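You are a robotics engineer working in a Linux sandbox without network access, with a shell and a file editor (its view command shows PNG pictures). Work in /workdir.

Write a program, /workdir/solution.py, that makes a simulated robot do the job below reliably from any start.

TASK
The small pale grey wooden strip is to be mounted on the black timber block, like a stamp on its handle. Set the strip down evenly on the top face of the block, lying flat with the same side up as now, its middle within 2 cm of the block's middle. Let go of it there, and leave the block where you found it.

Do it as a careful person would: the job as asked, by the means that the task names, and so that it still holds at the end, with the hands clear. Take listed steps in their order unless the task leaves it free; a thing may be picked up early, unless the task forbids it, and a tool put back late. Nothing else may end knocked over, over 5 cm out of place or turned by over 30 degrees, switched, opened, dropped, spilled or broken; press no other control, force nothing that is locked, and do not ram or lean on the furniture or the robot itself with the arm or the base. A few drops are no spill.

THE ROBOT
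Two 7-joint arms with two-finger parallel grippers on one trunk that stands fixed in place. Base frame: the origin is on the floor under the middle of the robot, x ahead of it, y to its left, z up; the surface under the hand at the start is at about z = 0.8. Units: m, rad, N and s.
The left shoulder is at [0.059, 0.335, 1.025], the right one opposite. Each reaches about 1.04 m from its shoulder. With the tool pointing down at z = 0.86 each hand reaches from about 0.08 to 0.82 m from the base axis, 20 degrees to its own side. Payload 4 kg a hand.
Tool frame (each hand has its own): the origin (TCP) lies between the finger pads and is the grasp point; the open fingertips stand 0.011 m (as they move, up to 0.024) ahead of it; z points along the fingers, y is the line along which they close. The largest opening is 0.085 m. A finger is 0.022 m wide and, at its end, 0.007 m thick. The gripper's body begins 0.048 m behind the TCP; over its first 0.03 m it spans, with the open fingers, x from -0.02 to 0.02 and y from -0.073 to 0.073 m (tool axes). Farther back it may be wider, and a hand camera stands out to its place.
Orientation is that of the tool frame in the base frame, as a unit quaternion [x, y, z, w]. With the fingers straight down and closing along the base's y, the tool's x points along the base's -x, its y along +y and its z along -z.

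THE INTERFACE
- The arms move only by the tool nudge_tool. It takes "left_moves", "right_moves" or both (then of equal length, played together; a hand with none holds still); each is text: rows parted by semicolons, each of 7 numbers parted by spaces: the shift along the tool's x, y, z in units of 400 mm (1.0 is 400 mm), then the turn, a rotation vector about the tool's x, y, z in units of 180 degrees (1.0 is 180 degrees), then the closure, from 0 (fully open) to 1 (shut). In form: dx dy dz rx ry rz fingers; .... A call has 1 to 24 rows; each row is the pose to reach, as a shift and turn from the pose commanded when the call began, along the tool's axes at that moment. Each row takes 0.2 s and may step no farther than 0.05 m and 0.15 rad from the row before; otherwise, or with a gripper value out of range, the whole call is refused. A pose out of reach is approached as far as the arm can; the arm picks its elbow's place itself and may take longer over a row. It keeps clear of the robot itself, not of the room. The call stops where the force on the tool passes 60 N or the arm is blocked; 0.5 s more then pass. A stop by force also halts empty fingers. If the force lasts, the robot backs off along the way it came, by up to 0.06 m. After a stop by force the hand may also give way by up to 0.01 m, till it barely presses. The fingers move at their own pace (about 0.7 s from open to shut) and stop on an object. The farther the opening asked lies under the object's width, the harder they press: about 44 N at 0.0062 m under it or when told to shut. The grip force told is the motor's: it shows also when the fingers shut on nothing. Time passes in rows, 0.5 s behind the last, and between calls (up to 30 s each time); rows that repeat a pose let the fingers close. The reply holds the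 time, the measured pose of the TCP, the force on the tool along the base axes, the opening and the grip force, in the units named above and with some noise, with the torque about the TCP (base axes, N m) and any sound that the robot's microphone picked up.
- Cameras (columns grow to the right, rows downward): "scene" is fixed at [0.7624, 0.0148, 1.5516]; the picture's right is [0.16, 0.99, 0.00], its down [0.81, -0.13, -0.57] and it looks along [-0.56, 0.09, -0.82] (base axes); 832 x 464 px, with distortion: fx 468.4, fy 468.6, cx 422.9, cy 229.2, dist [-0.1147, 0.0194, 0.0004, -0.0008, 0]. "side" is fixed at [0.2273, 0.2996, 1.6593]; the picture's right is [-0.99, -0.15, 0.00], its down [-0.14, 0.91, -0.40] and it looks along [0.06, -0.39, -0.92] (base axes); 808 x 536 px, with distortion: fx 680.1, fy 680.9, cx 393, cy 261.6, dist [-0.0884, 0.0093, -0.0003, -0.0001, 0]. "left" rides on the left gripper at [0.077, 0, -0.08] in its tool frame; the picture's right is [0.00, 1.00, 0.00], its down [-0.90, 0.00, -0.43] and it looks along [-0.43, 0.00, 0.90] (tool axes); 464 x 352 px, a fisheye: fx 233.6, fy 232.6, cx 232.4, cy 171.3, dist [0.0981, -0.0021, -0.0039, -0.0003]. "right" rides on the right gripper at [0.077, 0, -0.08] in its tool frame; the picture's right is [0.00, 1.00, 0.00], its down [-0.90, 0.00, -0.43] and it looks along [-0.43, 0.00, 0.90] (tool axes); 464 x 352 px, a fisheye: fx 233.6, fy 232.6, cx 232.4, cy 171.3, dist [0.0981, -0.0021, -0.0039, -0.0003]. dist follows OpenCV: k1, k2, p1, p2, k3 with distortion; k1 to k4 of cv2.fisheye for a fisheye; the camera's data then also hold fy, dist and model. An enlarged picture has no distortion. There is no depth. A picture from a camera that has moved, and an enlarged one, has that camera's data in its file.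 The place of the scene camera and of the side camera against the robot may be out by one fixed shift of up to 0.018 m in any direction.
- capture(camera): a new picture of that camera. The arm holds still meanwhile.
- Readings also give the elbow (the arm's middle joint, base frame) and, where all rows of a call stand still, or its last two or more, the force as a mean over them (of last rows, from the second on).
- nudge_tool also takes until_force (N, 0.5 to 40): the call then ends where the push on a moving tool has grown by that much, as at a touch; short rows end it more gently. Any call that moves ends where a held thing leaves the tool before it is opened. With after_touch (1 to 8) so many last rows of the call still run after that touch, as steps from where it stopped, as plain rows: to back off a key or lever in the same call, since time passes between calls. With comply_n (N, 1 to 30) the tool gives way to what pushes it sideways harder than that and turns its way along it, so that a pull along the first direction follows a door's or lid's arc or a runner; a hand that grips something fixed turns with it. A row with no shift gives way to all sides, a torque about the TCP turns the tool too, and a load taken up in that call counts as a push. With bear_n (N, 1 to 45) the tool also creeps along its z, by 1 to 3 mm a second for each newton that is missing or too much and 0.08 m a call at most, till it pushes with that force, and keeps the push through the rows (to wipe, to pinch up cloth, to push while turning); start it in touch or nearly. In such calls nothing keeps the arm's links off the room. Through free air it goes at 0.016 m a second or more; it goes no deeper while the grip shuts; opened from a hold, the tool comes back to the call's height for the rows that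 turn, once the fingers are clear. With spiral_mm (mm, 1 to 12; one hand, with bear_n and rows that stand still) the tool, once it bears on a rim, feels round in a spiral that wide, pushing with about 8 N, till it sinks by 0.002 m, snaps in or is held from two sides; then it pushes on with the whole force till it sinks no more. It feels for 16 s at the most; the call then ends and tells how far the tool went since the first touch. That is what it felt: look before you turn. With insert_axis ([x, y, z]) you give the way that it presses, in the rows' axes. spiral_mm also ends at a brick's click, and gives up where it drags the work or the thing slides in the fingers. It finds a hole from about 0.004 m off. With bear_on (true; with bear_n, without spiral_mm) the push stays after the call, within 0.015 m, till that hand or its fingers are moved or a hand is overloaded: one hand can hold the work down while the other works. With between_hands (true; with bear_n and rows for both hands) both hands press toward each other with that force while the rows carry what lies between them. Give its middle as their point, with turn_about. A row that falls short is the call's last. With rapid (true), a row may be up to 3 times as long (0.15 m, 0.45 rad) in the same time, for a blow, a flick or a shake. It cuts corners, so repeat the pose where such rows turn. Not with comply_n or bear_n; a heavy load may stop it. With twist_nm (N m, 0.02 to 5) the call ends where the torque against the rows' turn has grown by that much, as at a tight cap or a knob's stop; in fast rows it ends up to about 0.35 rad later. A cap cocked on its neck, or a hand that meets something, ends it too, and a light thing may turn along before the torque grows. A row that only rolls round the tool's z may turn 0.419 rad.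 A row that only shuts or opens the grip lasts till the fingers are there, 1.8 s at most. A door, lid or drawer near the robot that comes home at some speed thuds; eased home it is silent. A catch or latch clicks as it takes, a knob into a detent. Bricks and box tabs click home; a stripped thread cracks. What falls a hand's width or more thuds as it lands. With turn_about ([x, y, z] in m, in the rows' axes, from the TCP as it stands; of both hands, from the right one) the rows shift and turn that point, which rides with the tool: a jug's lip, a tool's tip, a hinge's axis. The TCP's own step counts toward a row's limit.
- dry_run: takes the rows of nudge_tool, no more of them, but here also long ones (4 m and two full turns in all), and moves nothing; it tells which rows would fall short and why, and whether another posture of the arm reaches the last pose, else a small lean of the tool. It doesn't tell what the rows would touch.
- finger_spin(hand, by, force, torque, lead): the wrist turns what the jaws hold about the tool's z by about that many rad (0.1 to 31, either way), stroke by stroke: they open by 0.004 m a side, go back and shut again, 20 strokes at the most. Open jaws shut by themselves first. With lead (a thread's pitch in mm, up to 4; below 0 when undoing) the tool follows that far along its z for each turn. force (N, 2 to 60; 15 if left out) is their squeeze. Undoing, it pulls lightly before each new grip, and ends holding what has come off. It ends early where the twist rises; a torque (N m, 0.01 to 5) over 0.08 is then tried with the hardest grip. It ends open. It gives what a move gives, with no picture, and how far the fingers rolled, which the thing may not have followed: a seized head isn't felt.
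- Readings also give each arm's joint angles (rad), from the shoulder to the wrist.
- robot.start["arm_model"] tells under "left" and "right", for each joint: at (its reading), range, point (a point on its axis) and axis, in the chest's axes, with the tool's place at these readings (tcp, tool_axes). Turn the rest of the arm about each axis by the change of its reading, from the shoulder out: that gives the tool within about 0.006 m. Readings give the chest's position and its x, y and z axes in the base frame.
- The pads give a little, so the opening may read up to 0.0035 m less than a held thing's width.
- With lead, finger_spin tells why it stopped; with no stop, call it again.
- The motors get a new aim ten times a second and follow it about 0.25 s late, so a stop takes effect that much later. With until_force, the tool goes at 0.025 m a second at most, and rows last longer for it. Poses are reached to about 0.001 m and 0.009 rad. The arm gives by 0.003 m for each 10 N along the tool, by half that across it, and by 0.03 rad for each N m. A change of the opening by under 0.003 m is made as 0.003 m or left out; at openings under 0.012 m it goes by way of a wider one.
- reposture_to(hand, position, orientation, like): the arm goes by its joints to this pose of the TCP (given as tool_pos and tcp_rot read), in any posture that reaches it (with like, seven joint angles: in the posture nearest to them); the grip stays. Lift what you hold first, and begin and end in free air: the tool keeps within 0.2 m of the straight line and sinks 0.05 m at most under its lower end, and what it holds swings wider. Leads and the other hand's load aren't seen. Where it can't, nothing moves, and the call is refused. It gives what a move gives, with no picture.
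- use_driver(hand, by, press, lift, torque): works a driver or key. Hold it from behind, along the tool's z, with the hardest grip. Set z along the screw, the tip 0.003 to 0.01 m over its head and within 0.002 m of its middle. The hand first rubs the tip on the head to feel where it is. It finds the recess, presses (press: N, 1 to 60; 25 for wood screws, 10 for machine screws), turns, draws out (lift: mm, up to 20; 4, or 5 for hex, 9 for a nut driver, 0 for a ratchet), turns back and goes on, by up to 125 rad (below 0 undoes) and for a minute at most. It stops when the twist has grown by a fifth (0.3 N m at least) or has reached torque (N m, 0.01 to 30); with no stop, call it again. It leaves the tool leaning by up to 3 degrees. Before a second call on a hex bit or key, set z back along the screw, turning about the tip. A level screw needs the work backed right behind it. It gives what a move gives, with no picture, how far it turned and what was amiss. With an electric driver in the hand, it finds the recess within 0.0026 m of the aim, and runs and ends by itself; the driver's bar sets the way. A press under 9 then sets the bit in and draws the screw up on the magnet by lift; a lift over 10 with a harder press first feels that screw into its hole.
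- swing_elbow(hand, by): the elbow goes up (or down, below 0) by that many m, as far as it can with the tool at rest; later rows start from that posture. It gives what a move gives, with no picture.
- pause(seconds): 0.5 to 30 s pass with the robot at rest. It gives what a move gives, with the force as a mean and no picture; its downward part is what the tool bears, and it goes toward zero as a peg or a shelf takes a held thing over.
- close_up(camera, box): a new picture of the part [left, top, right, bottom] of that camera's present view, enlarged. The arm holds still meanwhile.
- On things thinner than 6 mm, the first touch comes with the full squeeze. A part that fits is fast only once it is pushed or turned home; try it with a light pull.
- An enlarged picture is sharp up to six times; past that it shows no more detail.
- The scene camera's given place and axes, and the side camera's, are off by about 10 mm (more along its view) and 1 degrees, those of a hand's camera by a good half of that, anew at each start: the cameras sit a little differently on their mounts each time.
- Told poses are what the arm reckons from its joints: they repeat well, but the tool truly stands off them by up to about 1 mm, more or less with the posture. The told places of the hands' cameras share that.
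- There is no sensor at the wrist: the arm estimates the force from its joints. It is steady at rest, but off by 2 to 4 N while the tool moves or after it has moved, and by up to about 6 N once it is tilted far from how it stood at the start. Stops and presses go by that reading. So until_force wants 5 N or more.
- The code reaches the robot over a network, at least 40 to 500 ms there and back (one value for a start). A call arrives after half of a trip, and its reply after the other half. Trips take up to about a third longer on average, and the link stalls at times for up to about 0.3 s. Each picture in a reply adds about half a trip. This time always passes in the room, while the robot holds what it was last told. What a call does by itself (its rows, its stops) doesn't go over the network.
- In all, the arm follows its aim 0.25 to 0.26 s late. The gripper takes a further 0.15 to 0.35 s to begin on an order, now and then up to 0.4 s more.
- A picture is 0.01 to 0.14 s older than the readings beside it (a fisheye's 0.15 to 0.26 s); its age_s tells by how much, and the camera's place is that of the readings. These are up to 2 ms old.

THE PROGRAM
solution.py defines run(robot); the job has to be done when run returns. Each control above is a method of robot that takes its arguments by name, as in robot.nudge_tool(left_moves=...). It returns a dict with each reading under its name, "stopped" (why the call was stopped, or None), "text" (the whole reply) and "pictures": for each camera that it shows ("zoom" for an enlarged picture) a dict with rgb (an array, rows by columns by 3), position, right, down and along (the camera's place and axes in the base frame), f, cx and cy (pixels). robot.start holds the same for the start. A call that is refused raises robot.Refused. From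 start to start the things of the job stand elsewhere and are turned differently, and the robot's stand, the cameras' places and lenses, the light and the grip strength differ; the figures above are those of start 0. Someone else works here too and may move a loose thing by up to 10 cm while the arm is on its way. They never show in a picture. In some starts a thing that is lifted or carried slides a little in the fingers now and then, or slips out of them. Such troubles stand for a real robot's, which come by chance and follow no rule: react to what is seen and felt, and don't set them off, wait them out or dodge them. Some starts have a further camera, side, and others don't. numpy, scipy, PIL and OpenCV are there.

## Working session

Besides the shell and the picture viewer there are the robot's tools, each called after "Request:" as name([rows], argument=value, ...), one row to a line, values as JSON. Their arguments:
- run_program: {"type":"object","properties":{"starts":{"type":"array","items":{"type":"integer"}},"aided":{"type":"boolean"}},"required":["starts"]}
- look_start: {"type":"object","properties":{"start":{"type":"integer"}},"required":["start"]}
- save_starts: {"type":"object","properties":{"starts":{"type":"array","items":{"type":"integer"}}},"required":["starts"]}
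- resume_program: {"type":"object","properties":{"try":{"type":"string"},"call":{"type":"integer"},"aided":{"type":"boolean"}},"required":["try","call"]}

Start 0 reads:
clock: 0.0
left_tool_pos: [0.4965, 0.2214, 1.0529]
left_tcp_rot: [-0.001, 1.0, 0.0, 0.0]
left_contact_force: [0.0, 0.0, 0.0]
left_moment: [0.0, 0.0, 0.0]
left_finger_gap: 0.085
left_grip_force: 0.1
left_joint angles: [-0.195, 0.419, -0.672, 1.4, 0.26, 1.41, 2.665]
left_elbow: [0.2229, 0.369, 1.4111]
right_tool_pos: [0.3617, -0.1043, 1.0037]
right_tcp_rot: [0.0, 1.0, 0.0, 0.0]
right_contact_force: [0.0, 0.0, 0.0]
right_moment: [0.0, 0.0, 0.0]
right_finger_gap: 0.085
right_grip_force: 0.1
right_joint angles: [0.353, 0.23, -0.354, 1.754, 0.087, 1.171, 2.41]
right_elbow: [0.1499, -0.303, 1.435]
chest position: [-0.0001, -0.0001, 1.0249]
chest axes: [[1.0, 0.0004, 0.0], [-0.0004, 1.0, 0.0], [0.0, 0.0, 1.0]]
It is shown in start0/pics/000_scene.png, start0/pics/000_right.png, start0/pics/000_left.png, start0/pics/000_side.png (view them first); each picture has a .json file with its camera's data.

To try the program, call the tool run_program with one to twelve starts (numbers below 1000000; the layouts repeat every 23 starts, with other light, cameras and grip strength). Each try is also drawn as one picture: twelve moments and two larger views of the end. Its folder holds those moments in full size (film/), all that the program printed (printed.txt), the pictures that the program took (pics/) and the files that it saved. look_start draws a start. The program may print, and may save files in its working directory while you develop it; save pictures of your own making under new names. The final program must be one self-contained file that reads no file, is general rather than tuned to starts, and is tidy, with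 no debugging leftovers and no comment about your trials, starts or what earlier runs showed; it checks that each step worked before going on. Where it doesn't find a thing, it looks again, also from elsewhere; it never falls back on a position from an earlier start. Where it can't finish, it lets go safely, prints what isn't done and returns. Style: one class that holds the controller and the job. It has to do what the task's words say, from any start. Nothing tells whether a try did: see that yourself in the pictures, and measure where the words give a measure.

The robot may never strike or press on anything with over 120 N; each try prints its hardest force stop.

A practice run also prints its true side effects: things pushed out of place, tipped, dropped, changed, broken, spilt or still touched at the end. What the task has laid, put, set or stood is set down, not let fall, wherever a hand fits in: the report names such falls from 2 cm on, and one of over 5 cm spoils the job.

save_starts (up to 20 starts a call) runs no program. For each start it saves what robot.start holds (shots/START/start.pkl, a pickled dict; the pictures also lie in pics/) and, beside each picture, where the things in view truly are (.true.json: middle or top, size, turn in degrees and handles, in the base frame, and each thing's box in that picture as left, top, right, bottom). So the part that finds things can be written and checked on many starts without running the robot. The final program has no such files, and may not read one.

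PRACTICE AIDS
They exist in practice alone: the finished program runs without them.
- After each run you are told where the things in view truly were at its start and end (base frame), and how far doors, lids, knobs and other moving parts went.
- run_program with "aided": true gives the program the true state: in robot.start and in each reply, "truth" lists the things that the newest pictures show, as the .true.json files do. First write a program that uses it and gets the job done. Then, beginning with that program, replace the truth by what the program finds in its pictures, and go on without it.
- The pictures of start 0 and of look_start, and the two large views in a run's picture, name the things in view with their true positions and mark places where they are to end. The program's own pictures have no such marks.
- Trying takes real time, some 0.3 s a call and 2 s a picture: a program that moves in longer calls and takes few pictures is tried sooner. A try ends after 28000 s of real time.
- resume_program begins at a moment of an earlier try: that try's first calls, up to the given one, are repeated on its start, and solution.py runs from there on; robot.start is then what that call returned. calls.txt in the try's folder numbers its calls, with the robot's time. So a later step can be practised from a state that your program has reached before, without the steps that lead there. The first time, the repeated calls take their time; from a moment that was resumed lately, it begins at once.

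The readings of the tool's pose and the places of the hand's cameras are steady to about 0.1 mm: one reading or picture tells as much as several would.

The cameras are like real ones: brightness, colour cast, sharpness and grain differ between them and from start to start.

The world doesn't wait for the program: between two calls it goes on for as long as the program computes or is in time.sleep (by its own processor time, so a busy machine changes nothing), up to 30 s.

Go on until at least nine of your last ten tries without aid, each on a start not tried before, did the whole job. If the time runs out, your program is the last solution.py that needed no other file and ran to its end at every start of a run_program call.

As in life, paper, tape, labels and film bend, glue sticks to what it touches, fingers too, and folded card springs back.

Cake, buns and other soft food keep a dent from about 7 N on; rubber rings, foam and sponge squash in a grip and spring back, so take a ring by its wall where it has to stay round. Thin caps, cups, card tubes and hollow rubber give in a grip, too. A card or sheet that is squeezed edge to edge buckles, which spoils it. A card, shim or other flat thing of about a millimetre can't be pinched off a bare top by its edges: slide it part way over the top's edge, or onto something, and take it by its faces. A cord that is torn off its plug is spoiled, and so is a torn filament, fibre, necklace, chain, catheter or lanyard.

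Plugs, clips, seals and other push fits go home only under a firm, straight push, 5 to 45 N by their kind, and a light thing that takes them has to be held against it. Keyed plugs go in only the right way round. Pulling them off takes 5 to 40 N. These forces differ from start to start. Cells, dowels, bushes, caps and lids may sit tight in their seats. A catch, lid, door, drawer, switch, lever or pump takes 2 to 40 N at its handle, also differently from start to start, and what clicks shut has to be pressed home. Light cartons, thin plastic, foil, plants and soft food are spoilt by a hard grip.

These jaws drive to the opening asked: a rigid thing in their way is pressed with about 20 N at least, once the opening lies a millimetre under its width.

```bash
cd /workdir; ls -laR . | head -50; cat start0/pics/*.json; nproc; python3 -c "import cv2, scipy, numpy; print(cv2.__version__, scipy.__version__, numpy.__version__)"; pip list 2>/dev/null
```

```text
.:
total 16
drwxr-xr-x  4 agent agent 4096 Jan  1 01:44 .
drwxr-xr-x 22 root  root  4096 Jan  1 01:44 ..
drwxr-xr-x  2 agent agent 4096 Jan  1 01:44 pics
drwxr-xr-x  3 agent agent 4096 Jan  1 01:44 start0

./pics:
total 8
drwxr-xr-x 2 agent agent 4096 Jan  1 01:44 .
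drwxr-xr-x 4 agent agent 4096 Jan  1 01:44 ..

./start0:
total 12
drwxr-xr-x 3 agent agent 4096 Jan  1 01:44 .
drwxr-xr-x 4 agent agent 4096 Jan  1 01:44 ..
drwxr-xr-x 2 agent agent 4096 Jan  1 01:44 pics

./start0/pics:
total 1596
drwxr-xr-x 2 agent agent   4096 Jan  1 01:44 .
drwxr-xr-x 3 agent agent   4096 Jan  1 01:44 ..
-rw-r--r-- 1 agent agent    275 Jan  1  1970 000_left.json
-rw-r--r-- 1 agent agent 261278 Jan  1  1970 000_left.png
-rw-r--r-- 1 agent agent    273 Jan  1  1970 000_right.json
-rw-r--r-- 1 agent agent 222443 Jan  1  1970 000_right.png
-rw-r--r-- 1 agent agent    275 Jan  1  1970 000_scene.json
-rw-r--r-- 1 agent agent 562057 Jan  1  1970 000_scene.png
-rw-r--r-- 1 agent agent    276 Jan  1  1970 000_side.json
-rw-r--r-- 1 agent agent 554155 Jan  1  1970 000_side.png
{"position": [0.4189, 0.2212, 1.1328], "right": [-0.0017, 1.0, -0.0015], "down": [0.9024, 0.0022, 0.4309], "along": [0.4309, -0.0006, -0.9024], "f": 233.6, "cx": 232.4, "cy": 171.3, "fy": 232.6, "dist": [0.0981, -0.0021, -0.0039, -0.0003], "model": "fisheye", "age_s": 0.159}{"position": [0.2847, -0.1039, 1.0829], "right": [-0.0006, 1.0, -0.002], "down": [0.9024, 0.0014, 0.431], "along": [0.431, -0.0016, -0.9024], "f": 233.6, "cx": 232.4, "cy": 171.3, "fy": 232.6, "dist": [0.0981, -0.0021, -0.0039, -0.0003], "model": "fisheye", "age_s": 0.207}{"position": [0.7624, 0.0148, 1.5516], "right": [0.1633, 0.9866, 0.0], "down": [0.8136, -0.1347, -0.5656], "along": [-0.558, 0.0924, -0.8247], "f": 468.4, "cx": 422.9, "cy": 229.2, "fy": 468.6, "dist": [-0.1147, 0.0194, 0.0004, -0.0008, 0], "model": "radial", "age_s": 0.097}{"position": [0.2273, 0.2996, 1.6593], "right": [-0.988, -0.1543, 0.0], "down": [-0.1418, 0.9077, -0.395], "along": [0.061, -0.3902, -0.9187], "f": 680.1, "cx": 393.0, "cy": 261.6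, "fy": 680.9, "dist": [-0.0884, 0.0093, -0.0003, -0.0001, 0], "model": "radial", "age_s": 0.102}2
4.12.0 1.16.1 2.3.5
```

View /workdir/start0/pics/000_scene.png

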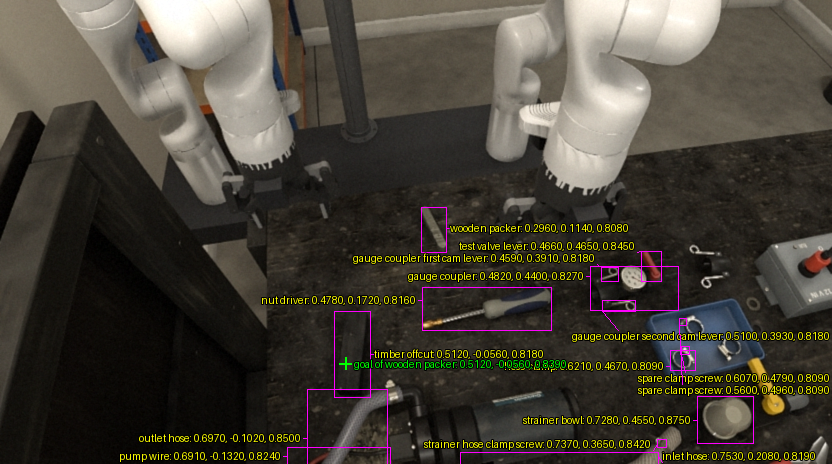

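View /workdir/start0/pics/000_right.png

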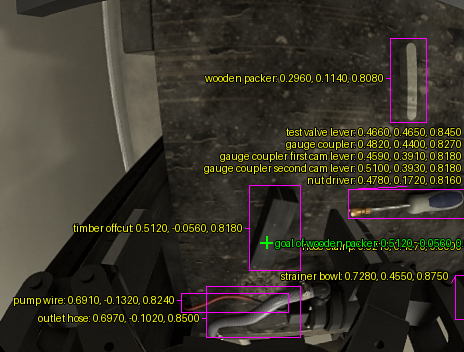

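View /workdir/start0/pics/000_left.png

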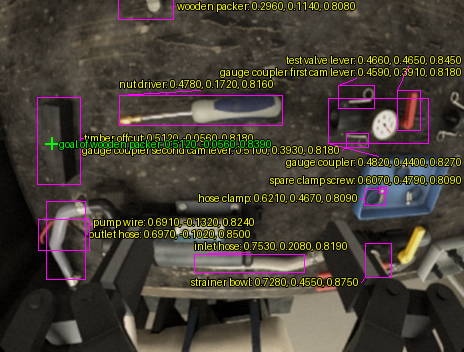

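View /workdir/start0/pics/000_side.png

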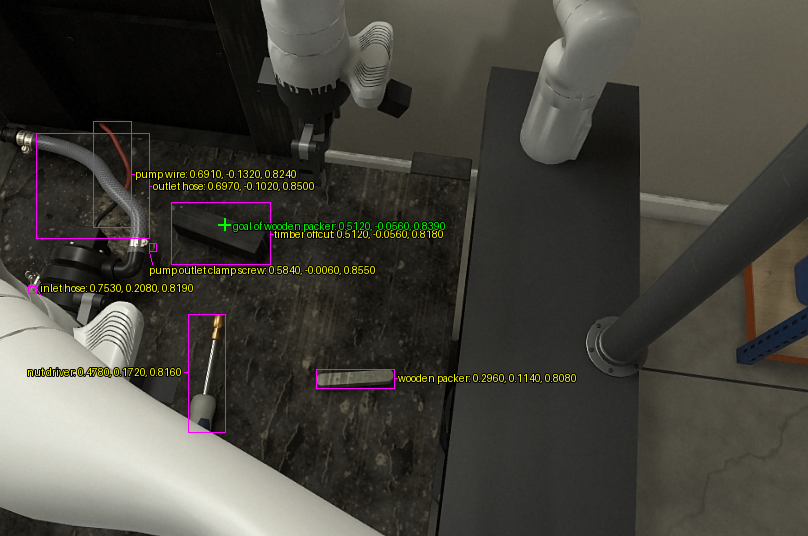

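Request:
save_starts(starts=[0,1,2,3,4,5,6,7,8,9,10,11,12,13,14,15,16,17,18,19])

```text
shots/0: start.pkl, pics/000_scene.true.json, pics/000_right.true.json, pics/000_left.true.json, pics/000_side.true.json
shots/1: start.pkl, pics/000_scene.true.json, pics/000_right.true.json, pics/000_left.true.json, pics/000_side.true.json
shots/2: start.pkl, pics/000_scene.true.json, pics/000_right.true.json, pics/000_left.true.json, pics/000_side.true.json
shots/3: start.pkl, pics/000_scene.true.json, pics/000_right.true.json, pics/000_left.true.json, pics/000_side.true.json
shots/4: start.pkl, pics/000_scene.true.json, pics/000_right.true.json, pics/000_left.true.json, pics/000_side.true.json
shots/5: start.pkl, pics/000_scene.true.json, pics/000_right.true.json, pics/000_left.true.json, pics/000_side.true.json
shots/6: start.pkl, pics/000_scene.true.json, pics/000_right.true.json, pics/000_left.true.json, pics/000_side.true.json
shots/7: start.pkl, pics/000_scene.true.json, pics/000_right.true.json, pics/000_left.true.json, pics/000_side.true.json
shots/8: start.pkl, pics/000_scene.true.json, pics/000_right.true.json, pics/000_left.true.json, pics/000_side.true.json
shots/9: start.pkl, pics/000_scene.true.json, pics/000_right.true.json, pics/000_left.true.json, pics/000_side.true.json
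shots/10: start.pkl, pics/000_scene.true.json, pics/000_right.true.json, pics/000_left.true.json, pics/000_side.true.json
shots/11: start.pkl, pics/000_scene.true.json, pics/000_right.true.json, pics/000_left.true.json, pics/000_side.true.json
shots/12: start.pkl, pics/000_scene.true.json, pics/000_right.true.json, pics/000_left.true.json, pics/000_side.true.json
shots/13: start.pkl, pics/000_scene.true.json, pics/000_right.true.json, pics/000_left.true.json, pics/000_side.true.json
shots/14: start.pkl, pics/000_scene.true.json, pics/000_right.true.json, pics/000_left.true.json, pics/000_side.true.json
shots/15: start.pkl, pics/000_scene.true.json, pics/000_right.true.json, pics/000_left.true.json, pics/000_side.true.json
shots/16: start.pkl, pics/000_scene.true.json, pics/000_right.true.json, pics/000_left.true.json, pics/000_side.true.json
shots/17: start.pkl, pics/000_scene.true.json, pics/000_right.true.json, pics/000_left.true.json, pics/000_side.true.json
shots/18: start.pkl, pics/000_scene.true.json, pics/000_right.true.json, pics/000_left.true.json, pics/000_side.true.json
shots/19: start.pkl, pics/000_scene.true.json, pics/000_right.true.json, pics/000_left.true.json, pics/000_side.true.json
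```

```bash
cd /workdir; ls shots/0 shots/0/pics; cat shots/0/pics/000_scene.true.json; echo; python3 -c "
import pickle
d=pickle.load(open('shots/0/start.pkl','rb'))
for k,v in d.items():
    if k=='pictures':
        for c,p in v.items(): print(c,{a:(b.shape if a=='rgb' else b) for a,b in p.items()})
    else: print(k,repr(v))
"
```

```text
shots/0:
pics
start.pkl

shots/0/pics:
000_left.json
000_left.png
000_left.true.json
000_right.json
000_right.png
000_right.true.json
000_scene.json
000_scene.png
000_scene.true.json
000_side.json
000_side.png
000_side.true.json
{"time_s": 0.0, "things": [{"name": "wooden packer", "centre": [0.296, 0.114, 0.808], "size": [0.033, 0.096, 0.016], "yaw": 90.0, "tilt": 0, "foot_top_z": [0.8, 0.816], "box": [421, 207, 446, 252]}, {"name": "timber offcut", "centre": [0.512, -0.056, 0.818], "size": [0.128, 0.036, 0.036], "yaw": 168.0, "tilt": 0, "foot_top_z": [0.8, 0.836], "box": [334, 311, 370, 397]}, {"name": "nut driver", "centre": [0.478, 0.172, 0.816], "size": [0.224, 0.032, 0.032], "yaw": 94.0, "tilt": 0, "foot_top_z": [0.8, 0.832], "box": [422, 287, 551, 330]}, {"name": "pump outlet clamp screw", "centre": [0.584, -0.006, 0.855], "moves": "turns", "axis": [0.11, 0.14, 0.98], "pivot": [0.584, -0.006, 0.852], "now": 630.0, "shut_open": [0.0, 720.0]}, {"name": "gauge coupler second cam lever", "centre": [0.51, 0.393, 0.818], "handles": [[0.51, 0.409, 0.818]], "moves": "turns", "axis": [0.0, 0.0, -1.0], "pivot": [0.506, 0.373, 0.818], "now": 0.0, "shut_open": [0.0, 125.0], "box": [602, 300, 635, 311]}, {"name": "gauge coupler first cam lever", "centre": [0.459, 0.391, 0.818], "handles": [[0.457, 0.406, 0.818]], "moves": "turns", "axis": [0.0, 0.0, 1.0], "pivot": [0.465, 0.371, 0.818], "now": 0.0, "shut_open": [0.0, 125.0], "box": [601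, 267, 618, 281]}, {"name": "gauge coupler", "centre": [0.482, 0.44, 0.827], "size": [0.041, 0.054, 0.16], "yaw": -177.0, "tilt": 90, "foot_top_z": [0.8, 0.853], "box": [590, 266, 678, 310]}, {"name": "test valve lever", "centre": [0.466, 0.465, 0.845], "handles": [[0.451, 0.464, 0.845]], "moves": "turns", "axis": [0.0, 0.0, -1.0], "pivot": [0.481, 0.466, 0.838], "now": 0.0, "shut_open": [0.0, 90.0], "box": [641, 251, 661, 281]}, {"name": "inlet hose", "centre": [0.753, 0.208, 0.819], "corners": [[0.729, 0.069, 0.834], [0.729, 0.069, 0.834], [0.754, 0.347, 0.821], [0.754, 0.347, 0.821]], "top_z": 0.834, "box": [460, 452, 658, 488]}, {"name": "strainer hose clamp screw", "centre": [0.737, 0.365, 0.842], "moves": "turns", "axis": [-0.52, -0.21, -0.83], "pivot": [0.738, 0.365, 0.844], "now": 630.0, "shut_open": [0.0, 720.0], "box": [657, 439, 666, 447]}, {"name": "outlet hose", "centre": [0.697, -0.102, 0.85], "corners": [[0.604, -0.038, 0.869], [0.817, -0.159, 0.821], [0.817, -0.159, 0.821], [0.602, -0.014, 0.866]], "top_z": 0.871, "box": [307, 389, 387, 488]}, {"name": "hose clamp", "centre": [0.621, 0.467, 0.809], "size": [0.037, 0.029, 0.011], "yaw": 100.0, "tilt": 0, "foot_top_z": [0.804, 0.815], "box": [670, 350, 695, 370]}, {"name": "spare clamp screw", "centre": [0.607, 0.479, 0.809], "moves": "turns", "axis": [0.98, 0.17, 0.0], "pivot": [0.604, 0.479, 0.809], "now": 0.0, "shut_open": [0.0, 720.0], "box": [681, 346, 689, 354]}, {"name": "spare clamp screw", "centre": [0.56, 0.496, 0.809], "moves": "turns", "axis": [-0.17, 0.98, 0.0], "pivot": [0.561, 0.494, 0.809], "now": 0.0, "shut_open": [0.0, 720.0], "box": [679, 318, 686, 325]}, {"name": "strainer bowl", "centre": [0.728, 0.455, 0.875], "size": [0.053, 0.056, 0.058], "yaw": 90.0, "tilt": 0, "foot_top_z": [0.846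, 0.904], "box": [697, 396, 753, 443]}, {"name": "pump wire", "centre": [0.691, -0.132, 0.824], "corners": [[0.672, -0.018, 0.85], [0.75, -0.222, 0.784], [0.752, -0.221, 0.791], [0.672, -0.018, 0.85]], "top_z": 0.851, "box": [287, 447, 390, 488]}]}
stopped None
text 'clock: 0.0\nleft_tool_pos: [0.4965, 0.2214, 1.0529]\nleft_tcp_rot: [-0.001, 1.0, 0.0, 0.0]\nleft_contact_force: [0.0, 0.0, 0.0]\nleft_moment: [0.0, 0.0, 0.0]\nleft_finger_gap: 0.085\nleft_grip_force: 0.1\nleft_joint angles: [-0.195, 0.419, -0.672, 1.4, 0.26, 1.41, 2.665]\nleft_elbow: [0.2229, 0.369, 1.4111]\nright_tool_pos: [0.3617, -0.1043, 1.0037]\nright_tcp_rot: [0.0, 1.0, 0.0, 0.0]\nright_contact_force: [0.0, 0.0, 0.0]\nright_moment: [0.0, 0.0, 0.0]\nright_finger_gap: 0.085\nright_grip_force: 0.1\nright_joint angles: [0.353, 0.23, -0.354, 1.754, 0.087, 1.171, 2.41]\nright_elbow: [0.1499, -0.303, 1.435]\nchest position: [-0.0001, -0.0001, 1.0249]\nchest axes: [[1.0, 0.0004, 0.0], [-0.0004, 1.0, 0.0], [0.0, 0.0, 1.0]]'
clock 0.0
left_tool_pos [0.4965, 0.2214, 1.0529]
left_tcp_rot [-0.001, 1.0, 0.0, 0.0]
left_contact_force [0.0, 0.0, 0.0]
left_moment [0.0, 0.0, 0.0]
left_finger_gap 0.085
left_grip_force 0.1
left_joint angles [-0.195, 0.419, -0.672, 1.4, 0.26, 1.41, 2.665]
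left_elbow [0.2229, 0.369, 1.4111]
right_tool_pos [0.3617, -0.1043, 1.0037]
right_tcp_rot [0.0, 1.0, 0.0, 0.0]
right_contact_force [0.0, 0.0, 0.0]
right_moment [0.0, 0.0, 0.0]
right_finger_gap 0.085
right_grip_force 0.1
right_joint angles [0.353, 0.23, -0.354, 1.754, 0.087, 1.171, 2.41]
right_elbow [0.1499, -0.303, 1.435]
chest position [-0.0001, -0.0001, 1.0249]
chest axes [[1.0, 0.0004, 0.0], [-0.0004, 1.0, 0.0], [0.0, 0.0, 1.0]]
scene {'position': array([0.7624, 0.0148, 1.5516]), 'right': array([0.1633, 0.9866, 0.    ]), 'down': array([ 0.8136, -0.1347, -0.5656]), 'along': array([-0.558 ,  0.0924, -0.8247]), 'f': 468.4, 'cx': 422.9, 'cy': 229.2, 'fy': 468.6, 'dist': array([-0.1147,  0.0194,  0.0004, -0.0008,  0.    ]), 'model': 'radial', 'age_s': 0.097, 'rgb': (464, 832, 3)}
right {'position': array([ 0.2847, -0.1039,  1.0829]), 'right': array([-6.e-04,  1.e+00, -2.e-03]), 'down': array([0.9024, 0.0014, 0.431 ]), 'along': array([ 0.431 , -0.0016, -0.9024]), 'f': 233.6, 'cx': 232.4, 'cy': 171.3, 'fy': 232.6, 'dist': array([ 0.0981, -0.0021, -0.0039, -0.0003]), 'model': 'fisheye', 'age_s': 0.207, 'rgb': (352, 464, 3)}
left {'position': array([0.4189, 0.2212, 1.1328]), 'right': array([-0.0017,  1.    , -0.0015]), 'down': array([0.9024, 0.0022, 0.4309]), 'along': array([ 4.309e-01, -6.000e-04, -9.024e-01]), 'f': 233.6, 'cx': 232.4, 'cy': 171.3, 'fy': 232.6, 'dist': array([ 0.0981, -0.0021, -0.0039, -0.0003]), 'model': 'fisheye', 'age_s': 0.159, 'rgb': (352, 464, 3)}
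side {'position': array([0.2273, 0.2996, 1.6593]), 'right': array([-0.988 , -0.1543,  0.    ]), 'down': array([-0.1418,  0.9077, -0.395 ]), 'along': array([ 0.061 , -0.3902, -0.9187]), 'f': 680.1, 'cx': 393.0, 'cy': 261.6, 'fy': 680.9, 'dist': array([-0.0884,  0.0093, -0.0003, -0.0001,  0.    ]), 'model': 'radial', 'age_s': 0.102, 'rgb': (536, 808, 3)}
arm_model {'left': {'at': [-0.19548, 0.41975, -0.6723, 1.39993, 0.26005, 1.41092, 2.66494], 'range': [[-3.05433, 3.05433], [-2.19911, 2.19911], [-3.05433, 3.05433], [0.03491, 2.53073], [-3.05433, 3.05433], [-2.04204, 2.04204], [-3.05433, 3.05433]], 'point': [[0.06, 0.33, -0.1284], [0.059, 0.3353, 0.0], [0.1418, 0.3582, 0.1921], [0.2233, 0.3692, 0.3859], [0.4037, 0.2695, 0.3543], [0.4966, 0.2214, 0.3375], [0.4966, 0.2213, 0.1701]], 'axis': [[0.0, 0.0, -1.0], [-0.1942, 0.981, 0.0], [0.3998, 0.0792, 0.9132], [0.406, 0.8779, -0.2538], [0.8778, -0.4519, -0.1589], [0.4577, 0.8891, 0.0], [0.0002, -0.0001, -1.0]], 'slides': [False, False, False, False, False, False, False], 'tcp': [0.4966, 0.2213, 0.028], 'tool_axes': [[-1.0, -0.0012, -0.0002], [-0.0012, 1.0, -0.0001], [0.0002, -0.0001, -1.0]]}, 'right': {'at': [0.35273, 0.23091, -0.3543, 1.75458, 0.08744, 1.17112, 2.40943], 'range': [[-3.05433, 3.05433], [-2.19911, 2.19911], [-3.05433, 3.05433], [0.03491, 2.53073], [-3.05433, 3.05433], [-2.04204, 2.04204], [-3.05433, 3.05433]], 'point': [[0.06, -0.33, -0.1284], [0.0619, -0.335, 0.0], [0.1093, -0.3244, 0.2048], [0.1504, -0.3029, 0.4101], [0.2891, -0.1697, 0.3295], [0.3616, -0.1043, 0.2883], [0.3616, -0.1043, 0.1208]], 'axis': [[0.0, 0.0, 1.0], [-0.3455, 0.9384, 0.0], [-0.2148, -0.0791, -0.9734], [-0.6409, 0.7635, 0.0794], [-0.6852, -0.6157, 0.389], [-0.6687, 0.7436, -0.001], [-0.0008, 0.0006, 1.0]], 'slides': [False, False, False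, False, False, False, False], 'tcp': [0.3617, -0.1044, -0.0212], 'tool_axes': [[-1.0, -0.0003, -0.0008], [-0.0003, 1.0, -0.0006], [0.0008, -0.0006, -1.0]]}}
```

Request:
save_starts(starts=[20,21,22,23,24,25,26,27,28,29,30,31,32,33,34,35,36,37,38,39])

```text
shots/20: start.pkl, pics/000_scene.true.json, pics/000_right.true.json, pics/000_left.true.json, pics/000_side.true.json
shots/21: start.pkl, pics/000_scene.true.json, pics/000_right.true.json, pics/000_left.true.json, pics/000_side.true.json
shots/22: start.pkl, pics/000_scene.true.json, pics/000_right.true.json, pics/000_left.true.json, pics/000_side.true.json
shots/23: start.pkl, pics/000_scene.true.json, pics/000_right.true.json, pics/000_left.true.json, pics/000_side.true.json
shots/24: start.pkl, pics/000_scene.true.json, pics/000_right.true.json, pics/000_left.true.json, pics/000_side.true.json
shots/25: start.pkl, pics/000_scene.true.json, pics/000_right.true.json, pics/000_left.true.json, pics/000_side.true.json
shots/26: start.pkl, pics/000_scene.true.json, pics/000_right.true.json, pics/000_left.true.json, pics/000_side.true.json
shots/27: start.pkl, pics/000_scene.true.json, pics/000_right.true.json, pics/000_left.true.json, pics/000_side.true.json
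shots/28: start.pkl, pics/000_scene.true.json, pics/000_right.true.json, pics/000_left.true.json, pics/000_side.true.json
shots/29: start.pkl, pics/000_scene.true.json, pics/000_right.true.json, pics/000_left.true.json, pics/000_side.true.json
shots/30: start.pkl, pics/000_scene.true.json, pics/000_right.true.json, pics/000_left.true.json, pics/000_side.true.json
shots/31: start.pkl, pics/000_scene.true.json, pics/000_right.true.json, pics/000_left.true.json, pics/000_side.true.json
shots/32: start.pkl, pics/000_scene.true.json, pics/000_right.true.json, pics/000_left.true.json, pics/000_side.true.json
shots/33: start.pkl, pics/000_scene.true.json, pics/000_right.true.json, pics/000_left.true.json, pics/000_side.true.json
shots/34: start.pkl, pics/000_scene.true.json, pics/000_right.true.json, pics/000_left.true.json, pics/000_side.true.json
shots/35: start.pkl, pics/000_scene.true.json, pics/000_right.true.json, pics/000_left.true.json, pics/000_side.true.json
shots/36: start.pkl, pics/000_scene.true.json, pics/000_right.true.json, pics/000_left.true.json, pics/000_side.true.json
shots/37: start.pkl, pics/000_scene.true.json, pics/000_right.true.json, pics/000_left.true.json, pics/000_side.true.json
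shots/38: start.pkl, pics/000_scene.true.json, pics/000_right.true.json, pics/000_left.true.json, pics/000_side.true.json
shots/39: start.pkl, pics/000_scene.true.json, pics/000_right.true.json, pics/000_left.true.json, pics/000_side.true.json
```

```bash
cd /workdir; cat > summ.py <<'E'
import pickle,json,glob,os,sys
for s in sorted(int(x) for x in os.listdir('shots')):
    d=pickle.load(open(f'shots/{s}/start.pkl','rb'))
    T={}
    for c in d['pictures']:
        for t in json.load(open(f'shots/{s}/pics/000_{c}.true.json'))['things']:
            T.setdefault(t['name'],dict(t,cams=[]))['cams'].append(c[:2])
    print(s,list(d['pictures']),d['left_tool_pos'],d['right_tool_pos'],d['chest position'], d['pictures']['scene']['position'])
    for n in ['wooden packer','timber offcut']:
        t=T.get(n)
        print('    ',n,t and (t['centre'],t['size'],t['yaw'],t['tilt'],t['foot_top_z'],t['cams']))
    if len(sys.argv)>1: print('      ',[ (n) for n in T if 'size' in T[n]])
E
python3 summ.py 1
```

```text
0 ['scene', 'right', 'left', 'side'] [0.4965, 0.2214, 1.0529] [0.3617, -0.1043, 1.0037] [-0.0001, -0.0001, 1.0249] [0.7624 0.0148 1.5516]
     wooden packer ([0.296, 0.114, 0.808], [0.033, 0.096, 0.016], 90.0, 0, [0.8, 0.816], ['sc', 'ri', 'le', 'si'])
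     timber offcut ([0.512, -0.056, 0.818], [0.128, 0.036, 0.036], 168.0, 0, [0.8, 0.836], ['sc', 'ri', 'le', 'si'])
       ['wooden packer', 'timber offcut', 'nut driver', 'gauge coupler', 'hose clamp', 'strainer bowl']
1 ['scene', 'right', 'left', 'side'] [0.3767, 0.0011, 1.0125] [0.4405, -0.4344, 1.0781] [-0.0001, 0.0, 1.0248] [0.7572 0.2198 1.444 ]
     wooden packer ([0.317, -0.1, 0.808], [0.033, 0.096, 0.016], 90.0, 0, [0.8, 0.816], ['sc', 'ri', 'le', 'si'])
     timber offcut ([0.568, -0.202, 0.818], [0.128, 0.036, 0.036], -129.0, 0, [0.8, 0.836], ['sc', 'ri', 'le', 'si'])
       ['wooden packer', 'timber offcut', 'nut driver', 'gauge coupler']
2 ['scene', 'right', 'left', 'side'] [0.4797, 0.2555, 1.042] [0.4435, -0.1218, 1.0775] [0.0001, -0.0001, 1.0245] [ 0.7118 -0.1545  1.5017]
     wooden packer ([0.302, 0.245, 0.808], [0.033, 0.096, 0.016], 90.0, 0, [0.8, 0.816], ['sc', 'ri', 'le', 'si'])
     timber offcut ([0.356, -0.133, 0.818], [0.128, 0.036, 0.036], -10.0, 0, [0.8, 0.836], ['sc', 'ri', 'le', 'si'])
       ['wooden packer', 'timber offcut', 'nut driver', 'gauge coupler', 'hose clamp']
3 ['scene', 'right', 'left', 'side'] [0.5018, 0.2068, 1.0444] [0.3317, -0.1777, 1.0202] [0.0, 0.0, 1.0247] [0.83   0.3255 1.3128]
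     wooden packer ([0.334, 0.058, 0.808], [0.033, 0.096, 0.016], 90.0, 0, [0.8, 0.816], ['sc', 'ri', 'le', 'si'])
     timber offcut ([0.348, -0.093, 0.818], [0.128, 0.036, 0.036], -169.0, 0, [0.8, 0.836], ['sc', 'ri', 'le', 'si'])
       ['wooden packer', 'timber offcut', 'nut driver', 'gauge coupler', 'hose clamp', 'strainer bowl', 'clamp tray']
4 ['scene', 'right', 'left', 'side'] [0.5015, 0.2098, 1.0091] [0.3526, -0.1321, 0.997] [-0.0, -0.0, 1.0247] [ 1.2400e+00 -1.3000e-03  1.5586e+00]
     wooden packer ([0.235, 0.028, 0.808], [0.033, 0.096, 0.016], 90.0, 0, [0.8, 0.816], ['sc', 'ri', 'le', 'si'])
     timber offcut ([0.529, -0.064, 0.818], [0.128, 0.036, 0.036], 54.0, 0, [0.8, 0.836], ['sc', 'ri', 'le', 'si'])
       ['wooden packer', 'timber offcut', 'nut driver', 'gauge coupler', 'hose clamp', 'strainer bowl']
5 ['scene', 'right', 'left', 'side'] [0.4983, 0.3231, 1.0019] [0.4419, -0.1267, 1.0482] [0.0002, -0.0001, 1.0248] [-0.0159  0.3897  1.5397]
     wooden packer ([0.388, 0.191, 0.808], [0.033, 0.096, 0.016], 90.0, 0, [0.8, 0.816], ['sc', 'ri', 'le', 'si'])
     timber offcut ([0.363, -0.114, 0.818], [0.128, 0.036, 0.036], 167.0, 0, [0.8, 0.836], ['sc', 'ri', 'le', 'si'])
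       ['wooden packer', 'timber offcut', 'gauge coupler', 'nut driver', 'hose clamp', 'clamp tray', 'strainer bowl']
6 ['scene', 'right', 'left', 'side'] [0.4143, 0.1982, 1.1003] [0.4318, -0.1577, 1.1021] [-0.0001, 0.0001, 1.0248] [ 0.7824 -0.1293  1.4696]
     wooden packer ([0.414, 0.061, 0.808], [0.033, 0.096, 0.016], 90.0, 0, [0.8, 0.816], ['sc', 'ri', 'le', 'si'])
     timber offcut ([0.494, -0.048, 0.818], [0.128, 0.036, 0.036], -139.0, 0, [0.8, 0.836], ['sc', 'ri', 'le', 'si'])
       ['wooden packer', 'timber offcut', 'nut driver', 'gauge coupler']
7 ['scene', 'right', 'left', 'side'] [0.4679, 0.276, 1.0483] [0.3482, -0.143, 1.0927] [0.0001, -0.0001, 1.0248] [0.6978 0.0114 1.586 ]
     wooden packer ([0.267, 0.207, 0.808], [0.033, 0.096, 0.016], 90.0, 0, [0.8, 0.816], ['sc', 'ri', 'le', 'si'])
     timber offcut ([0.431, -0.133, 0.818], [0.128, 0.036, 0.036], -16.0, 0, [0.8, 0.836], ['sc', 'ri', 'le', 'si'])
       ['wooden packer', 'timber offcut', 'gauge coupler', 'nut driver', 'hose clamp', 'clamp tray', 'strainer bowl']
8 ['scene', 'right', 'left', 'side'] [0.5191, 0.1615, 1.0406] [0.3981, -0.2298, 1.1024] [0.0003, -0.0, 1.0249] [0.9973 0.0251 1.7735]
     wooden packer ([0.369, -0.032, 0.808], [0.033, 0.096, 0.016], 90.0, 0, [0.8, 0.816], ['sc', 'ri', 'le', 'si'])
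     timber offcut ([0.531, -0.005, 0.818], [0.128, 0.036, 0.036], 23.0, 0, [0.8, 0.836], ['sc', 'ri', 'le', 'si'])
       ['wooden packer', 'timber offcut', 'nut driver', 'gauge coupler', 'hose clamp', 'strainer bowl']
9 ['scene', 'right', 'left', 'side'] [0.5056, 0.2003, 1.0158] [0.354, -0.1277, 1.0693] [0.0002, 0.0, 1.0247] [-0.0388  0.3257  1.5302]
     wooden packer ([0.282, 0.107, 0.808], [0.033, 0.096, 0.016], 90.0, 0, [0.8, 0.816], ['sc', 'ri', 'le', 'si'])
     timber offcut ([0.404, -0.055, 0.818], [0.128, 0.036, 0.036], 152.0, 0, [0.8, 0.836], ['sc', 'ri', 'le', 'si'])
       ['wooden packer', 'timber offcut', 'nut driver', 'gauge coupler', 'hose clamp', 'strainer bowl', 'clamp tray']
10 ['scene', 'right', 'left', 'side'] [0.4011, 0.2253, 1.0981] [0.3442, -0.1514, 1.0779] [0.0001, 0.0, 1.0248] [ 0.7345 -0.2552  1.455 ]
     wooden packer ([0.381, 0.135, 0.808], [0.033, 0.096, 0.016], 90.0, 0, [0.8, 0.816], ['sc', 'ri', 'le', 'si'])
     timber offcut ([0.454, -0.101, 0.818], [0.128, 0.036, 0.036], 108.0, 0, [0.8, 0.836], ['sc', 'ri', 'le', 'si'])
       ['wooden packer', 'timber offcut', 'nut driver', 'gauge coupler', 'hose clamp', 'clamp tray']
11 ['scene', 'right', 'left', 'side'] [0.4778, 0.2579, 1.0164] [0.431, -0.1615, 1.1026] [0.0001, -0.0001, 1.0247] [ 0.9978 -0.0827  1.3711]
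     wooden packer ([0.318, 0.074, 0.808], [0.033, 0.096, 0.016], 90.0, 0, [0.8, 0.816], ['sc', 'ri', 'le', 'si'])
     timber offcut ([0.591, -0.053, 0.818], [0.128, 0.036, 0.036], -28.0, 0, [0.8, 0.836], ['sc', 'ri', 'le', 'si'])
       ['wooden packer', 'timber offcut', 'nut driver', 'gauge coupler', 'hose clamp', 'clamp tray', 'strainer bowl']
12 ['scene', 'right', 'left', 'side'] [0.4835, 0.2485, 0.9957] [0.3307, -0.1795, 1.0204] [-0.0001, 0.0, 1.0246] [ 0.886 -0.004  1.404]
     wooden packer ([0.293, 0.04, 0.808], [0.033, 0.096, 0.016], 90.0, 0, [0.8, 0.816], ['sc', 'ri', 'le', 'si'])
     timber offcut ([0.503, -0.046, 0.818], [0.128, 0.036, 0.036], 20.0, 0, [0.8, 0.836], ['sc', 'ri', 'le', 'si'])
       ['wooden packer', 'timber offcut', 'nut driver', 'gauge coupler', 'hose clamp', 'strainer bowl', 'clamp tray']
13 ['scene', 'right', 'left', 'side'] [0.4336, 0.1522, 1.0935] [0.424, -0.1782, 1.1019] [0.0, -0.0, 1.0248] [0.7948 0.2369 1.4283]
     wooden packer ([0.282, 0.162, 0.808], [0.033, 0.096, 0.016], 90.0, 0, [0.8, 0.816], ['sc', 'ri', 'le', 'si'])
     timber offcut ([0.467, -0.176, 0.818], [0.128, 0.036, 0.036], 105.0, 0, [0.8, 0.836], ['sc', 'ri', 'le', 'si'])
       ['wooden packer', 'timber offcut', 'nut driver', 'gauge coupler']
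14 ['scene', 'right', 'left', 'side'] [0.3744, 0.0331, 1.0281] [0.3183, -0.2004, 1.0412] [-0.0, 0.0001, 1.0246] [ 0.6879 -0.1275  1.4647]
     wooden packer ([0.324, -0.046, 0.808], [0.033, 0.096, 0.016], 90.0, 0, [0.8, 0.816], ['sc', 'ri', 'le', 'si'])
     timber offcut ([0.402, -0.112, 0.818], [0.128, 0.036, 0.036], -8.0, 0, [0.8, 0.836], ['sc', 'ri', 'le', 'si'])
       ['wooden packer', 'timber offcut', 'nut driver']
15 ['scene', 'right', 'left', 'side'] [0.5124, 0.1805, 0.9961] [0.4054, -0.2171, 1.1014] [-0.0, -0.0, 1.0247] [0.9949 0.2029 1.3547]
     wooden packer ([0.362, 0.077, 0.808], [0.033, 0.096, 0.016], 90.0, 0, [0.8, 0.816], ['sc', 'ri', 'le', 'si'])
     timber offcut ([0.607, -0.119, 0.818], [0.128, 0.036, 0.036], -162.0, 0, [0.8, 0.836], ['sc', 'ri', 'le', 'si'])
       ['wooden packer', 'timber offcut', 'nut driver', 'gauge coupler', 'hose clamp', 'strainer bowl']
16 ['scene', 'right', 'left', 'side'] [0.5199, 0.3309, 1.0078] [0.3599, -0.1091, 0.9999] [-0.0001, -0.0001, 1.0249] [0.8689 0.412  1.3612]
     wooden packer ([0.411, 0.09, 0.808], [0.033, 0.096, 0.016], 90.0, 0, [0.8, 0.816], ['sc', 'ri', 'le', 'si'])
     timber offcut ([0.516, -0.025, 0.818], [0.128, 0.036, 0.036], 82.0, 0, [0.8, 0.836], ['sc', 'ri', 'le', 'si'])
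       ['wooden packer', 'timber offcut', 'nut driver', 'gauge coupler', 'hose clamp', 'clamp tray', 'strainer bowl']
17 ['scene', 'right', 'left', 'side'] [0.5429, -0.0076, 1.0649] [0.418, -0.4348, 1.0858] [-0.0, -0.0, 1.0247] [ 0.9294 -0.1791  1.3834]
     wooden packer ([0.316, -0.18, 0.808], [0.033, 0.096, 0.016], 90.0, 0, [0.8, 0.816], ['sc', 'ri', 'le', 'si'])
     timber offcut ([0.486, -0.17, 0.818], [0.128, 0.036, 0.036], 56.0, 0, [0.8, 0.836], ['sc', 'ri', 'le', 'si'])
       ['wooden packer', 'timber offcut', 'nut driver', 'cam adapter']
18 ['scene', 'right', 'left', 'side'] [0.3763, 0.0084, 1.0309] [0.4821, -0.5778, 1.0438] [0.0002, -0.0001, 1.0248] [1.023  0.0408 1.433 ]
     wooden packer ([0.417, -0.14, 0.808], [0.033, 0.096, 0.016], 90.0, 0, [0.8, 0.816], ['sc', 'ri', 'le', 'si'])
     timber offcut ([0.681, -0.306, 0.818], [0.128, 0.036, 0.036], -166.0, 0, [0.8, 0.836], ['sc', 'ri', 'le', 'si'])
       ['wooden packer', 'timber offcut', 'nut driver', 'gauge coupler']
19 ['scene', 'right', 'left', 'side'] [0.4247, 0.1776, 1.0757] [0.3397, -0.162, 1.0385] [-0.0001, 0.0, 1.0248] [0.6211 0.5103 1.3489]
     wooden packer ([0.28, 0.053, 0.808], [0.033, 0.096, 0.016], 90.0, 0, [0.8, 0.816], ['sc', 'ri', 'le', 'si'])
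     timber offcut ([0.468, -0.064, 0.818], [0.128, 0.036, 0.036], 49.0, 0, [0.8, 0.836], ['sc', 'ri', 'le', 'si'])
       ['wooden packer', 'timber offcut', 'nut driver', 'gauge coupler', 'hose clamp']
20 ['scene', 'right', 'left', 'side'] [0.4963, 0.2205, 1.0051] [0.4441, -0.1185, 1.0693] [0.0001, 0.0, 1.0247] [0.7853 0.3644 1.4786]
     wooden packer ([0.262, 0.272, 0.808], [0.033, 0.096, 0.016], 90.0, 0, [0.8, 0.816], ['sc', 'ri', 'le', 'si'])
     timber offcut ([0.465, -0.189, 0.818], [0.128, 0.036, 0.036], 167.0, 0, [0.8, 0.836], ['sc', 'ri', 'le', 'si'])
       ['wooden packer', 'timber offcut', 'nut driver', 'gauge coupler', 'hose clamp', 'strainer bowl', 'clamp tray']
21 ['scene', 'right', 'left', 'side'] [0.5052, 0.4649, 1.0549] [0.5374, -0.0808, 1.002] [-0.0001, -0.0, 1.0246] [0.9135 0.4555 1.3649]
     wooden packer ([0.253, 0.086, 0.808], [0.033, 0.096, 0.016], 90.0, 0, [0.8, 0.816], ['sc', 'ri', 'le', 'si'])
     timber offcut ([0.558, 0.123, 0.818], [0.128, 0.036, 0.036], -81.0, 0, [0.8, 0.836], ['sc', 'ri', 'le', 'si'])
       ['wooden packer', 'timber offcut', 'gauge coupler', 'hose clamp', 'clamp tray']
22 ['scene', 'right', 'left', 'side'] [0.5195, 0.2652, 0.9963] [0.3568, -0.122, 1.0763] [-0.0, -0.0001, 1.0248] [ 0.72   -0.1212  1.5188]
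     wooden packer ([0.435, 0.161, 0.808], [0.033, 0.096, 0.016], 90.0, 0, [0.8, 0.816], ['sc', 'ri', 'le', 'si'])
     timber offcut ([0.504, -0.047, 0.818], [0.128, 0.036, 0.036], 89.0, 0, [0.8, 0.836], ['sc', 'ri', 'le', 'si'])
       ['wooden packer', 'timber offcut', 'nut driver', 'gauge coupler', 'hose clamp', 'strainer bowl', 'clamp tray']
23 ['scene', 'right', 'left', 'side'] [0.4922, 0.2309, 1.0187] [0.4471, -0.1078, 1.0508] [-0.0, 0.0001, 1.0246] [0.9449 0.12   1.3509]
     wooden packer ([0.296, 0.114, 0.808], [0.033, 0.096, 0.016], 90.0, 0, [0.8, 0.816], ['sc', 'ri', 'le', 'si'])
     timber offcut ([0.512, -0.056, 0.818], [0.128, 0.036, 0.036], 168.0, 0, [0.8, 0.836], ['sc', 'ri', 'le', 'si'])
       ['wooden packer', 'timber offcut', 'nut driver', 'gauge coupler', 'hose clamp', 'strainer bowl']
24 ['scene', 'right', 'left', 'side'] [0.3755, -0.0098, 0.9933] [0.4048, -0.3629, 1.0922] [0.0001, 0.0001, 1.0248] [0.9048 0.1728 1.3201]
     wooden packer ([0.317, -0.1, 0.808], [0.033, 0.096, 0.016], 90.0, 0, [0.8, 0.816], ['sc', 'ri', 'le', 'si'])
     timber offcut ([0.568, -0.202, 0.818], [0.128, 0.036, 0.036], -129.0, 0, [0.8, 0.836], ['sc', 'ri', 'le', 'si'])
       ['wooden packer', 'timber offcut', 'nut driver', 'gauge coupler']
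25 ['scene', 'right', 'left', 'side'] [0.5244, 0.3834, 1.0078] [0.4559, -0.0627, 1.0904] [0.0, 0.0001, 1.0246] [ 0.9391 -0.1329  1.3319]
     wooden packer ([0.302, 0.245, 0.808], [0.033, 0.096, 0.016], 90.0, 0, [0.8, 0.816], ['sc', 'ri', 'le', 'si'])
     timber offcut ([0.356, -0.133, 0.818], [0.128, 0.036, 0.036], -10.0, 0, [0.8, 0.836], ['sc', 'ri', 'le', 'si'])
       ['wooden packer', 'timber offcut', 'gauge coupler', 'hose clamp', 'clamp tray', 'strainer bowl', 'nut driver']
26 ['scene', 'right', 'left', 'side'] [0.4923, 0.2302, 1.0156] [0.3515, -0.1344, 1.0825] [-0.0, -0.0, 1.0248] [0.7735 0.1246 1.4533]
     wooden packer ([0.334, 0.058, 0.808], [0.033, 0.096, 0.016], 90.0, 0, [0.8, 0.816], ['sc', 'ri', 'le', 'si'])
     timber offcut ([0.348, -0.093, 0.818], [0.128, 0.036, 0.036], -169.0, 0, [0.8, 0.836], ['sc', 'ri', 'le', 'si'])
       ['wooden packer', 'timber offcut', 'nut driver', 'gauge coupler', 'hose clamp', 'strainer bowl', 'clamp tray']
27 ['scene', 'right', 'left', 'side'] [0.44, 0.1337, 1.0972] [0.3488, -0.1411, 1.0377] [0.0, -0.0001, 1.0248] [ 0.7584 -0.1759  1.5306]
     wooden packer ([0.235, 0.028, 0.808], [0.033, 0.096, 0.016], 90.0, 0, [0.8, 0.816], ['sc', 'ri', 'le', 'si'])
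     timber offcut ([0.529, -0.064, 0.818], [0.128, 0.036, 0.036], 54.0, 0, [0.8, 0.836], ['sc', 'ri', 'le', 'si'])
       ['wooden packer', 'timber offcut', 'nut driver', 'gauge coupler']
28 ['scene', 'right', 'left', 'side'] [0.4797, 0.2554, 1.0741] [0.4397, -0.1355, 1.0706] [-0.0001, 0.0001, 1.025] [-0.0419 -0.3445  1.4409]
     wooden packer ([0.388, 0.191, 0.808], [0.033, 0.096, 0.016], 90.0, 0, [0.8, 0.816], ['sc', 'ri', 'le', 'si'])
     timber offcut ([0.363, -0.114, 0.818], [0.128, 0.036, 0.036], 167.0, 0, [0.8, 0.836], ['sc', 'ri', 'le', 'si'])
       ['wooden packer', 'timber offcut', 'nut driver', 'gauge coupler', 'hose clamp', 'strainer bowl', 'clamp tray']
29 ['scene', 'right', 'left', 'side'] [0.4753, 0.2641, 1.0] [0.4406, -0.1307, 1.07] [0.0002, -0.0, 1.0248] [0.9032 0.2257 1.3773]
     wooden packer ([0.414, 0.061, 0.808], [0.033, 0.096, 0.016], 90.0, 0, [0.8, 0.816], ['sc', 'ri', 'le', 'si'])
     timber offcut ([0.494, -0.048, 0.818], [0.128, 0.036, 0.036], -139.0, 0, [0.8, 0.836], ['sc', 'ri', 'le', 'si'])
       ['wooden packer', 'timber offcut', 'nut driver', 'gauge coupler', 'hose clamp', 'clamp tray', 'strainer bowl']
30 ['scene', 'right', 'left', 'side'] [0.4951, 0.3412, 0.9995] [0.4481, -0.1043, 1.0652] [-0.0, 0.0001, 1.0247] [-0.0843  0.4636  1.561 ]
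     wooden packer ([0.267, 0.207, 0.808], [0.033, 0.096, 0.016], 90.0, 0, [0.8, 0.816], ['sc', 'ri', 'le', 'si'])
     timber offcut ([0.431, -0.133, 0.818], [0.128, 0.036, 0.036], -16.0, 0, [0.8, 0.836], ['sc', 'ri', 'le', 'si'])
       ['wooden packer', 'timber offcut', 'gauge coupler', 'hose clamp', 'clamp tray', 'nut driver', 'strainer bowl', 'dust cap']
31 ['scene', 'right', 'left', 'side'] [0.5241, 0.1442, 0.9933] [0.4334, -0.1532, 1.1021] [0.0001, -0.0002, 1.0247] [0.933  0.0077 1.3402]
     wooden packer ([0.369, -0.032, 0.808], [0.033, 0.096, 0.016], 90.0, 0, [0.8, 0.816], ['sc', 'ri', 'le', 'si'])
     timber offcut ([0.531, -0.005, 0.818], [0.128, 0.036, 0.036], 23.0, 0, [0.8, 0.836], ['sc', 'ri', 'le', 'si'])
       ['wooden packer', 'timber offcut', 'nut driver', 'gauge coupler', 'hose clamp', 'strainer bowl']
32 ['scene', 'right', 'left', 'side'] [0.4767, 0.2614, 1.0944] [0.3576, -0.1173, 1.0111] [-0.0001, -0.0001, 1.0248] [-0.022   0.444   1.5344]
     wooden packer ([0.282, 0.107, 0.808], [0.033, 0.096, 0.016], 90.0, 0, [0.8, 0.816], ['sc', 'ri', 'le', 'si'])
     timber offcut ([0.404, -0.055, 0.818], [0.128, 0.036, 0.036], 152.0, 0, [0.8, 0.836], ['sc', 'ri', 'le', 'si'])
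       ['wooden packer', 'timber offcut', 'nut driver', 'gauge coupler', 'hose clamp', 'strainer bowl']
33 ['scene', 'right', 'left', 'side'] [0.49, 0.2354, 1.0539] [0.3452, -0.1497, 1.0299] [0.0003, -0.0001, 1.0249] [ 0.8307 -0.0568  1.4413]
     wooden packer ([0.381, 0.135, 0.808], [0.033, 0.096, 0.016], 90.0, 0, [0.8, 0.816], ['sc', 'ri', 'le', 'si'])
     timber offcut ([0.454, -0.101, 0.818], [0.128, 0.036, 0.036], 108.0, 0, [0.8, 0.836], ['sc', 'ri', 'le', 'si'])
       ['wooden packer', 'timber offcut', 'nut driver', 'gauge coupler', 'hose clamp', 'strainer bowl', 'clamp tray']
34 ['scene', 'right', 'left', 'side'] [0.4775, 0.2599, 1.0817] [0.4286, -0.1667, 1.102] [0.0001, -0.0001, 1.0248] [ 0.9774 -0.058   1.4068]
     wooden packer ([0.318, 0.074, 0.808], [0.033, 0.096, 0.016], 90.0, 0, [0.8, 0.816], ['sc', 'ri', 'le', 'si'])
     timber offcut ([0.591, -0.053, 0.818], [0.128, 0.036, 0.036], -28.0, 0, [0.8, 0.836], ['sc', 'ri', 'le', 'si'])
       ['wooden packer', 'timber offcut', 'nut driver', 'gauge coupler', 'hose clamp', 'strainer bowl', 'clamp tray']
35 ['scene', 'right', 'left', 'side'] [0.4308, 0.1585, 1.0967] [0.3495, -0.1397, 1.0293] [-0.0001, -0.0001, 1.0246] [0.0021 0.3255 1.5342]
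     wooden packer ([0.293, 0.04, 0.808], [0.033, 0.096, 0.016], 90.0, 0, [0.8, 0.816], ['sc', 'ri', 'le', 'si'])
     timber offcut ([0.503, -0.046, 0.818], [0.128, 0.036, 0.036], 20.0, 0, [0.8, 0.836], ['sc', 'ri', 'le', 'si'])
       ['wooden packer', 'timber offcut', 'nut driver', 'gauge coupler']
36 ['scene', 'right', 'left', 'side'] [0.5206, 0.1551, 1.022] [0.4019, -0.222, 1.1018] [0.0, 0.0001, 1.0248] [-0.0077  0.2952  1.5707]
     wooden packer ([0.282, 0.162, 0.808], [0.033, 0.096, 0.016], 90.0, 0, [0.8, 0.816], ['sc', 'ri', 'le', 'si'])
     timber offcut ([0.467, -0.176, 0.818], [0.128, 0.036, 0.036], 105.0, 0, [0.8, 0.836], ['sc', 'ri', 'le', 'si'])
       ['wooden packer', 'timber offcut', 'nut driver', 'gauge coupler', 'hose clamp', 'strainer bowl', 'clamp tray']
37 ['scene', 'right', 'left', 'side'] [0.5381, 0.076, 1.0136] [0.3257, -0.1885, 1.0668] [0.0001, -0.0, 1.0247] [-0.094  -0.338   1.4396]
     wooden packer ([0.324, -0.046, 0.808], [0.033, 0.096, 0.016], 90.0, 0, [0.8, 0.816], ['sc', 'ri', 'le', 'si'])
     timber offcut ([0.402, -0.112, 0.818], [0.128, 0.036, 0.036], -8.0, 0, [0.8, 0.836], ['sc', 'ri', 'le', 'si'])
       ['wooden packer', 'timber offcut', 'nut driver', 'gauge coupler', 'cam adapter', 'strainer bowl']
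38 ['scene', 'right', 'left', 'side'] [0.5222, 0.1542, 1.0228] [0.4246, -0.1766, 1.0971] [0.0001, -0.0001, 1.0248] [0.9768 0.0322 1.438 ]
     wooden packer ([0.362, 0.077, 0.808], [0.033, 0.096, 0.016], 90.0, 0, [0.8, 0.816], ['sc', 'ri', 'le', 'si'])
     timber offcut ([0.607, -0.119, 0.818], [0.128, 0.036, 0.036], -162.0, 0, [0.8, 0.836], ['sc', 'ri', 'le', 'si'])
       ['wooden packer', 'timber offcut', 'nut driver', 'gauge coupler', 'hose clamp', 'strainer bowl', 'clamp tray']
39 ['scene', 'right', 'left', 'side'] [0.5004, 0.2113, 1.0378] [0.4291, -0.1646, 1.0781] [0.0001, 0.0001, 1.0248] [0.8367 0.0257 1.4242]
     wooden packer ([0.411, 0.09, 0.808], [0.033, 0.096, 0.016], 90.0, 0, [0.8, 0.816], ['sc', 'ri', 'le', 'si'])
     timber offcut ([0.516, -0.025, 0.818], [0.128, 0.036, 0.036], 82.0, 0, [0.8, 0.836], ['sc', 'ri', 'le', 'si'])
       ['wooden packer', 'timber offcut', 'nut driver', 'gauge coupler', 'hose clamp', 'strainer bowl']
```

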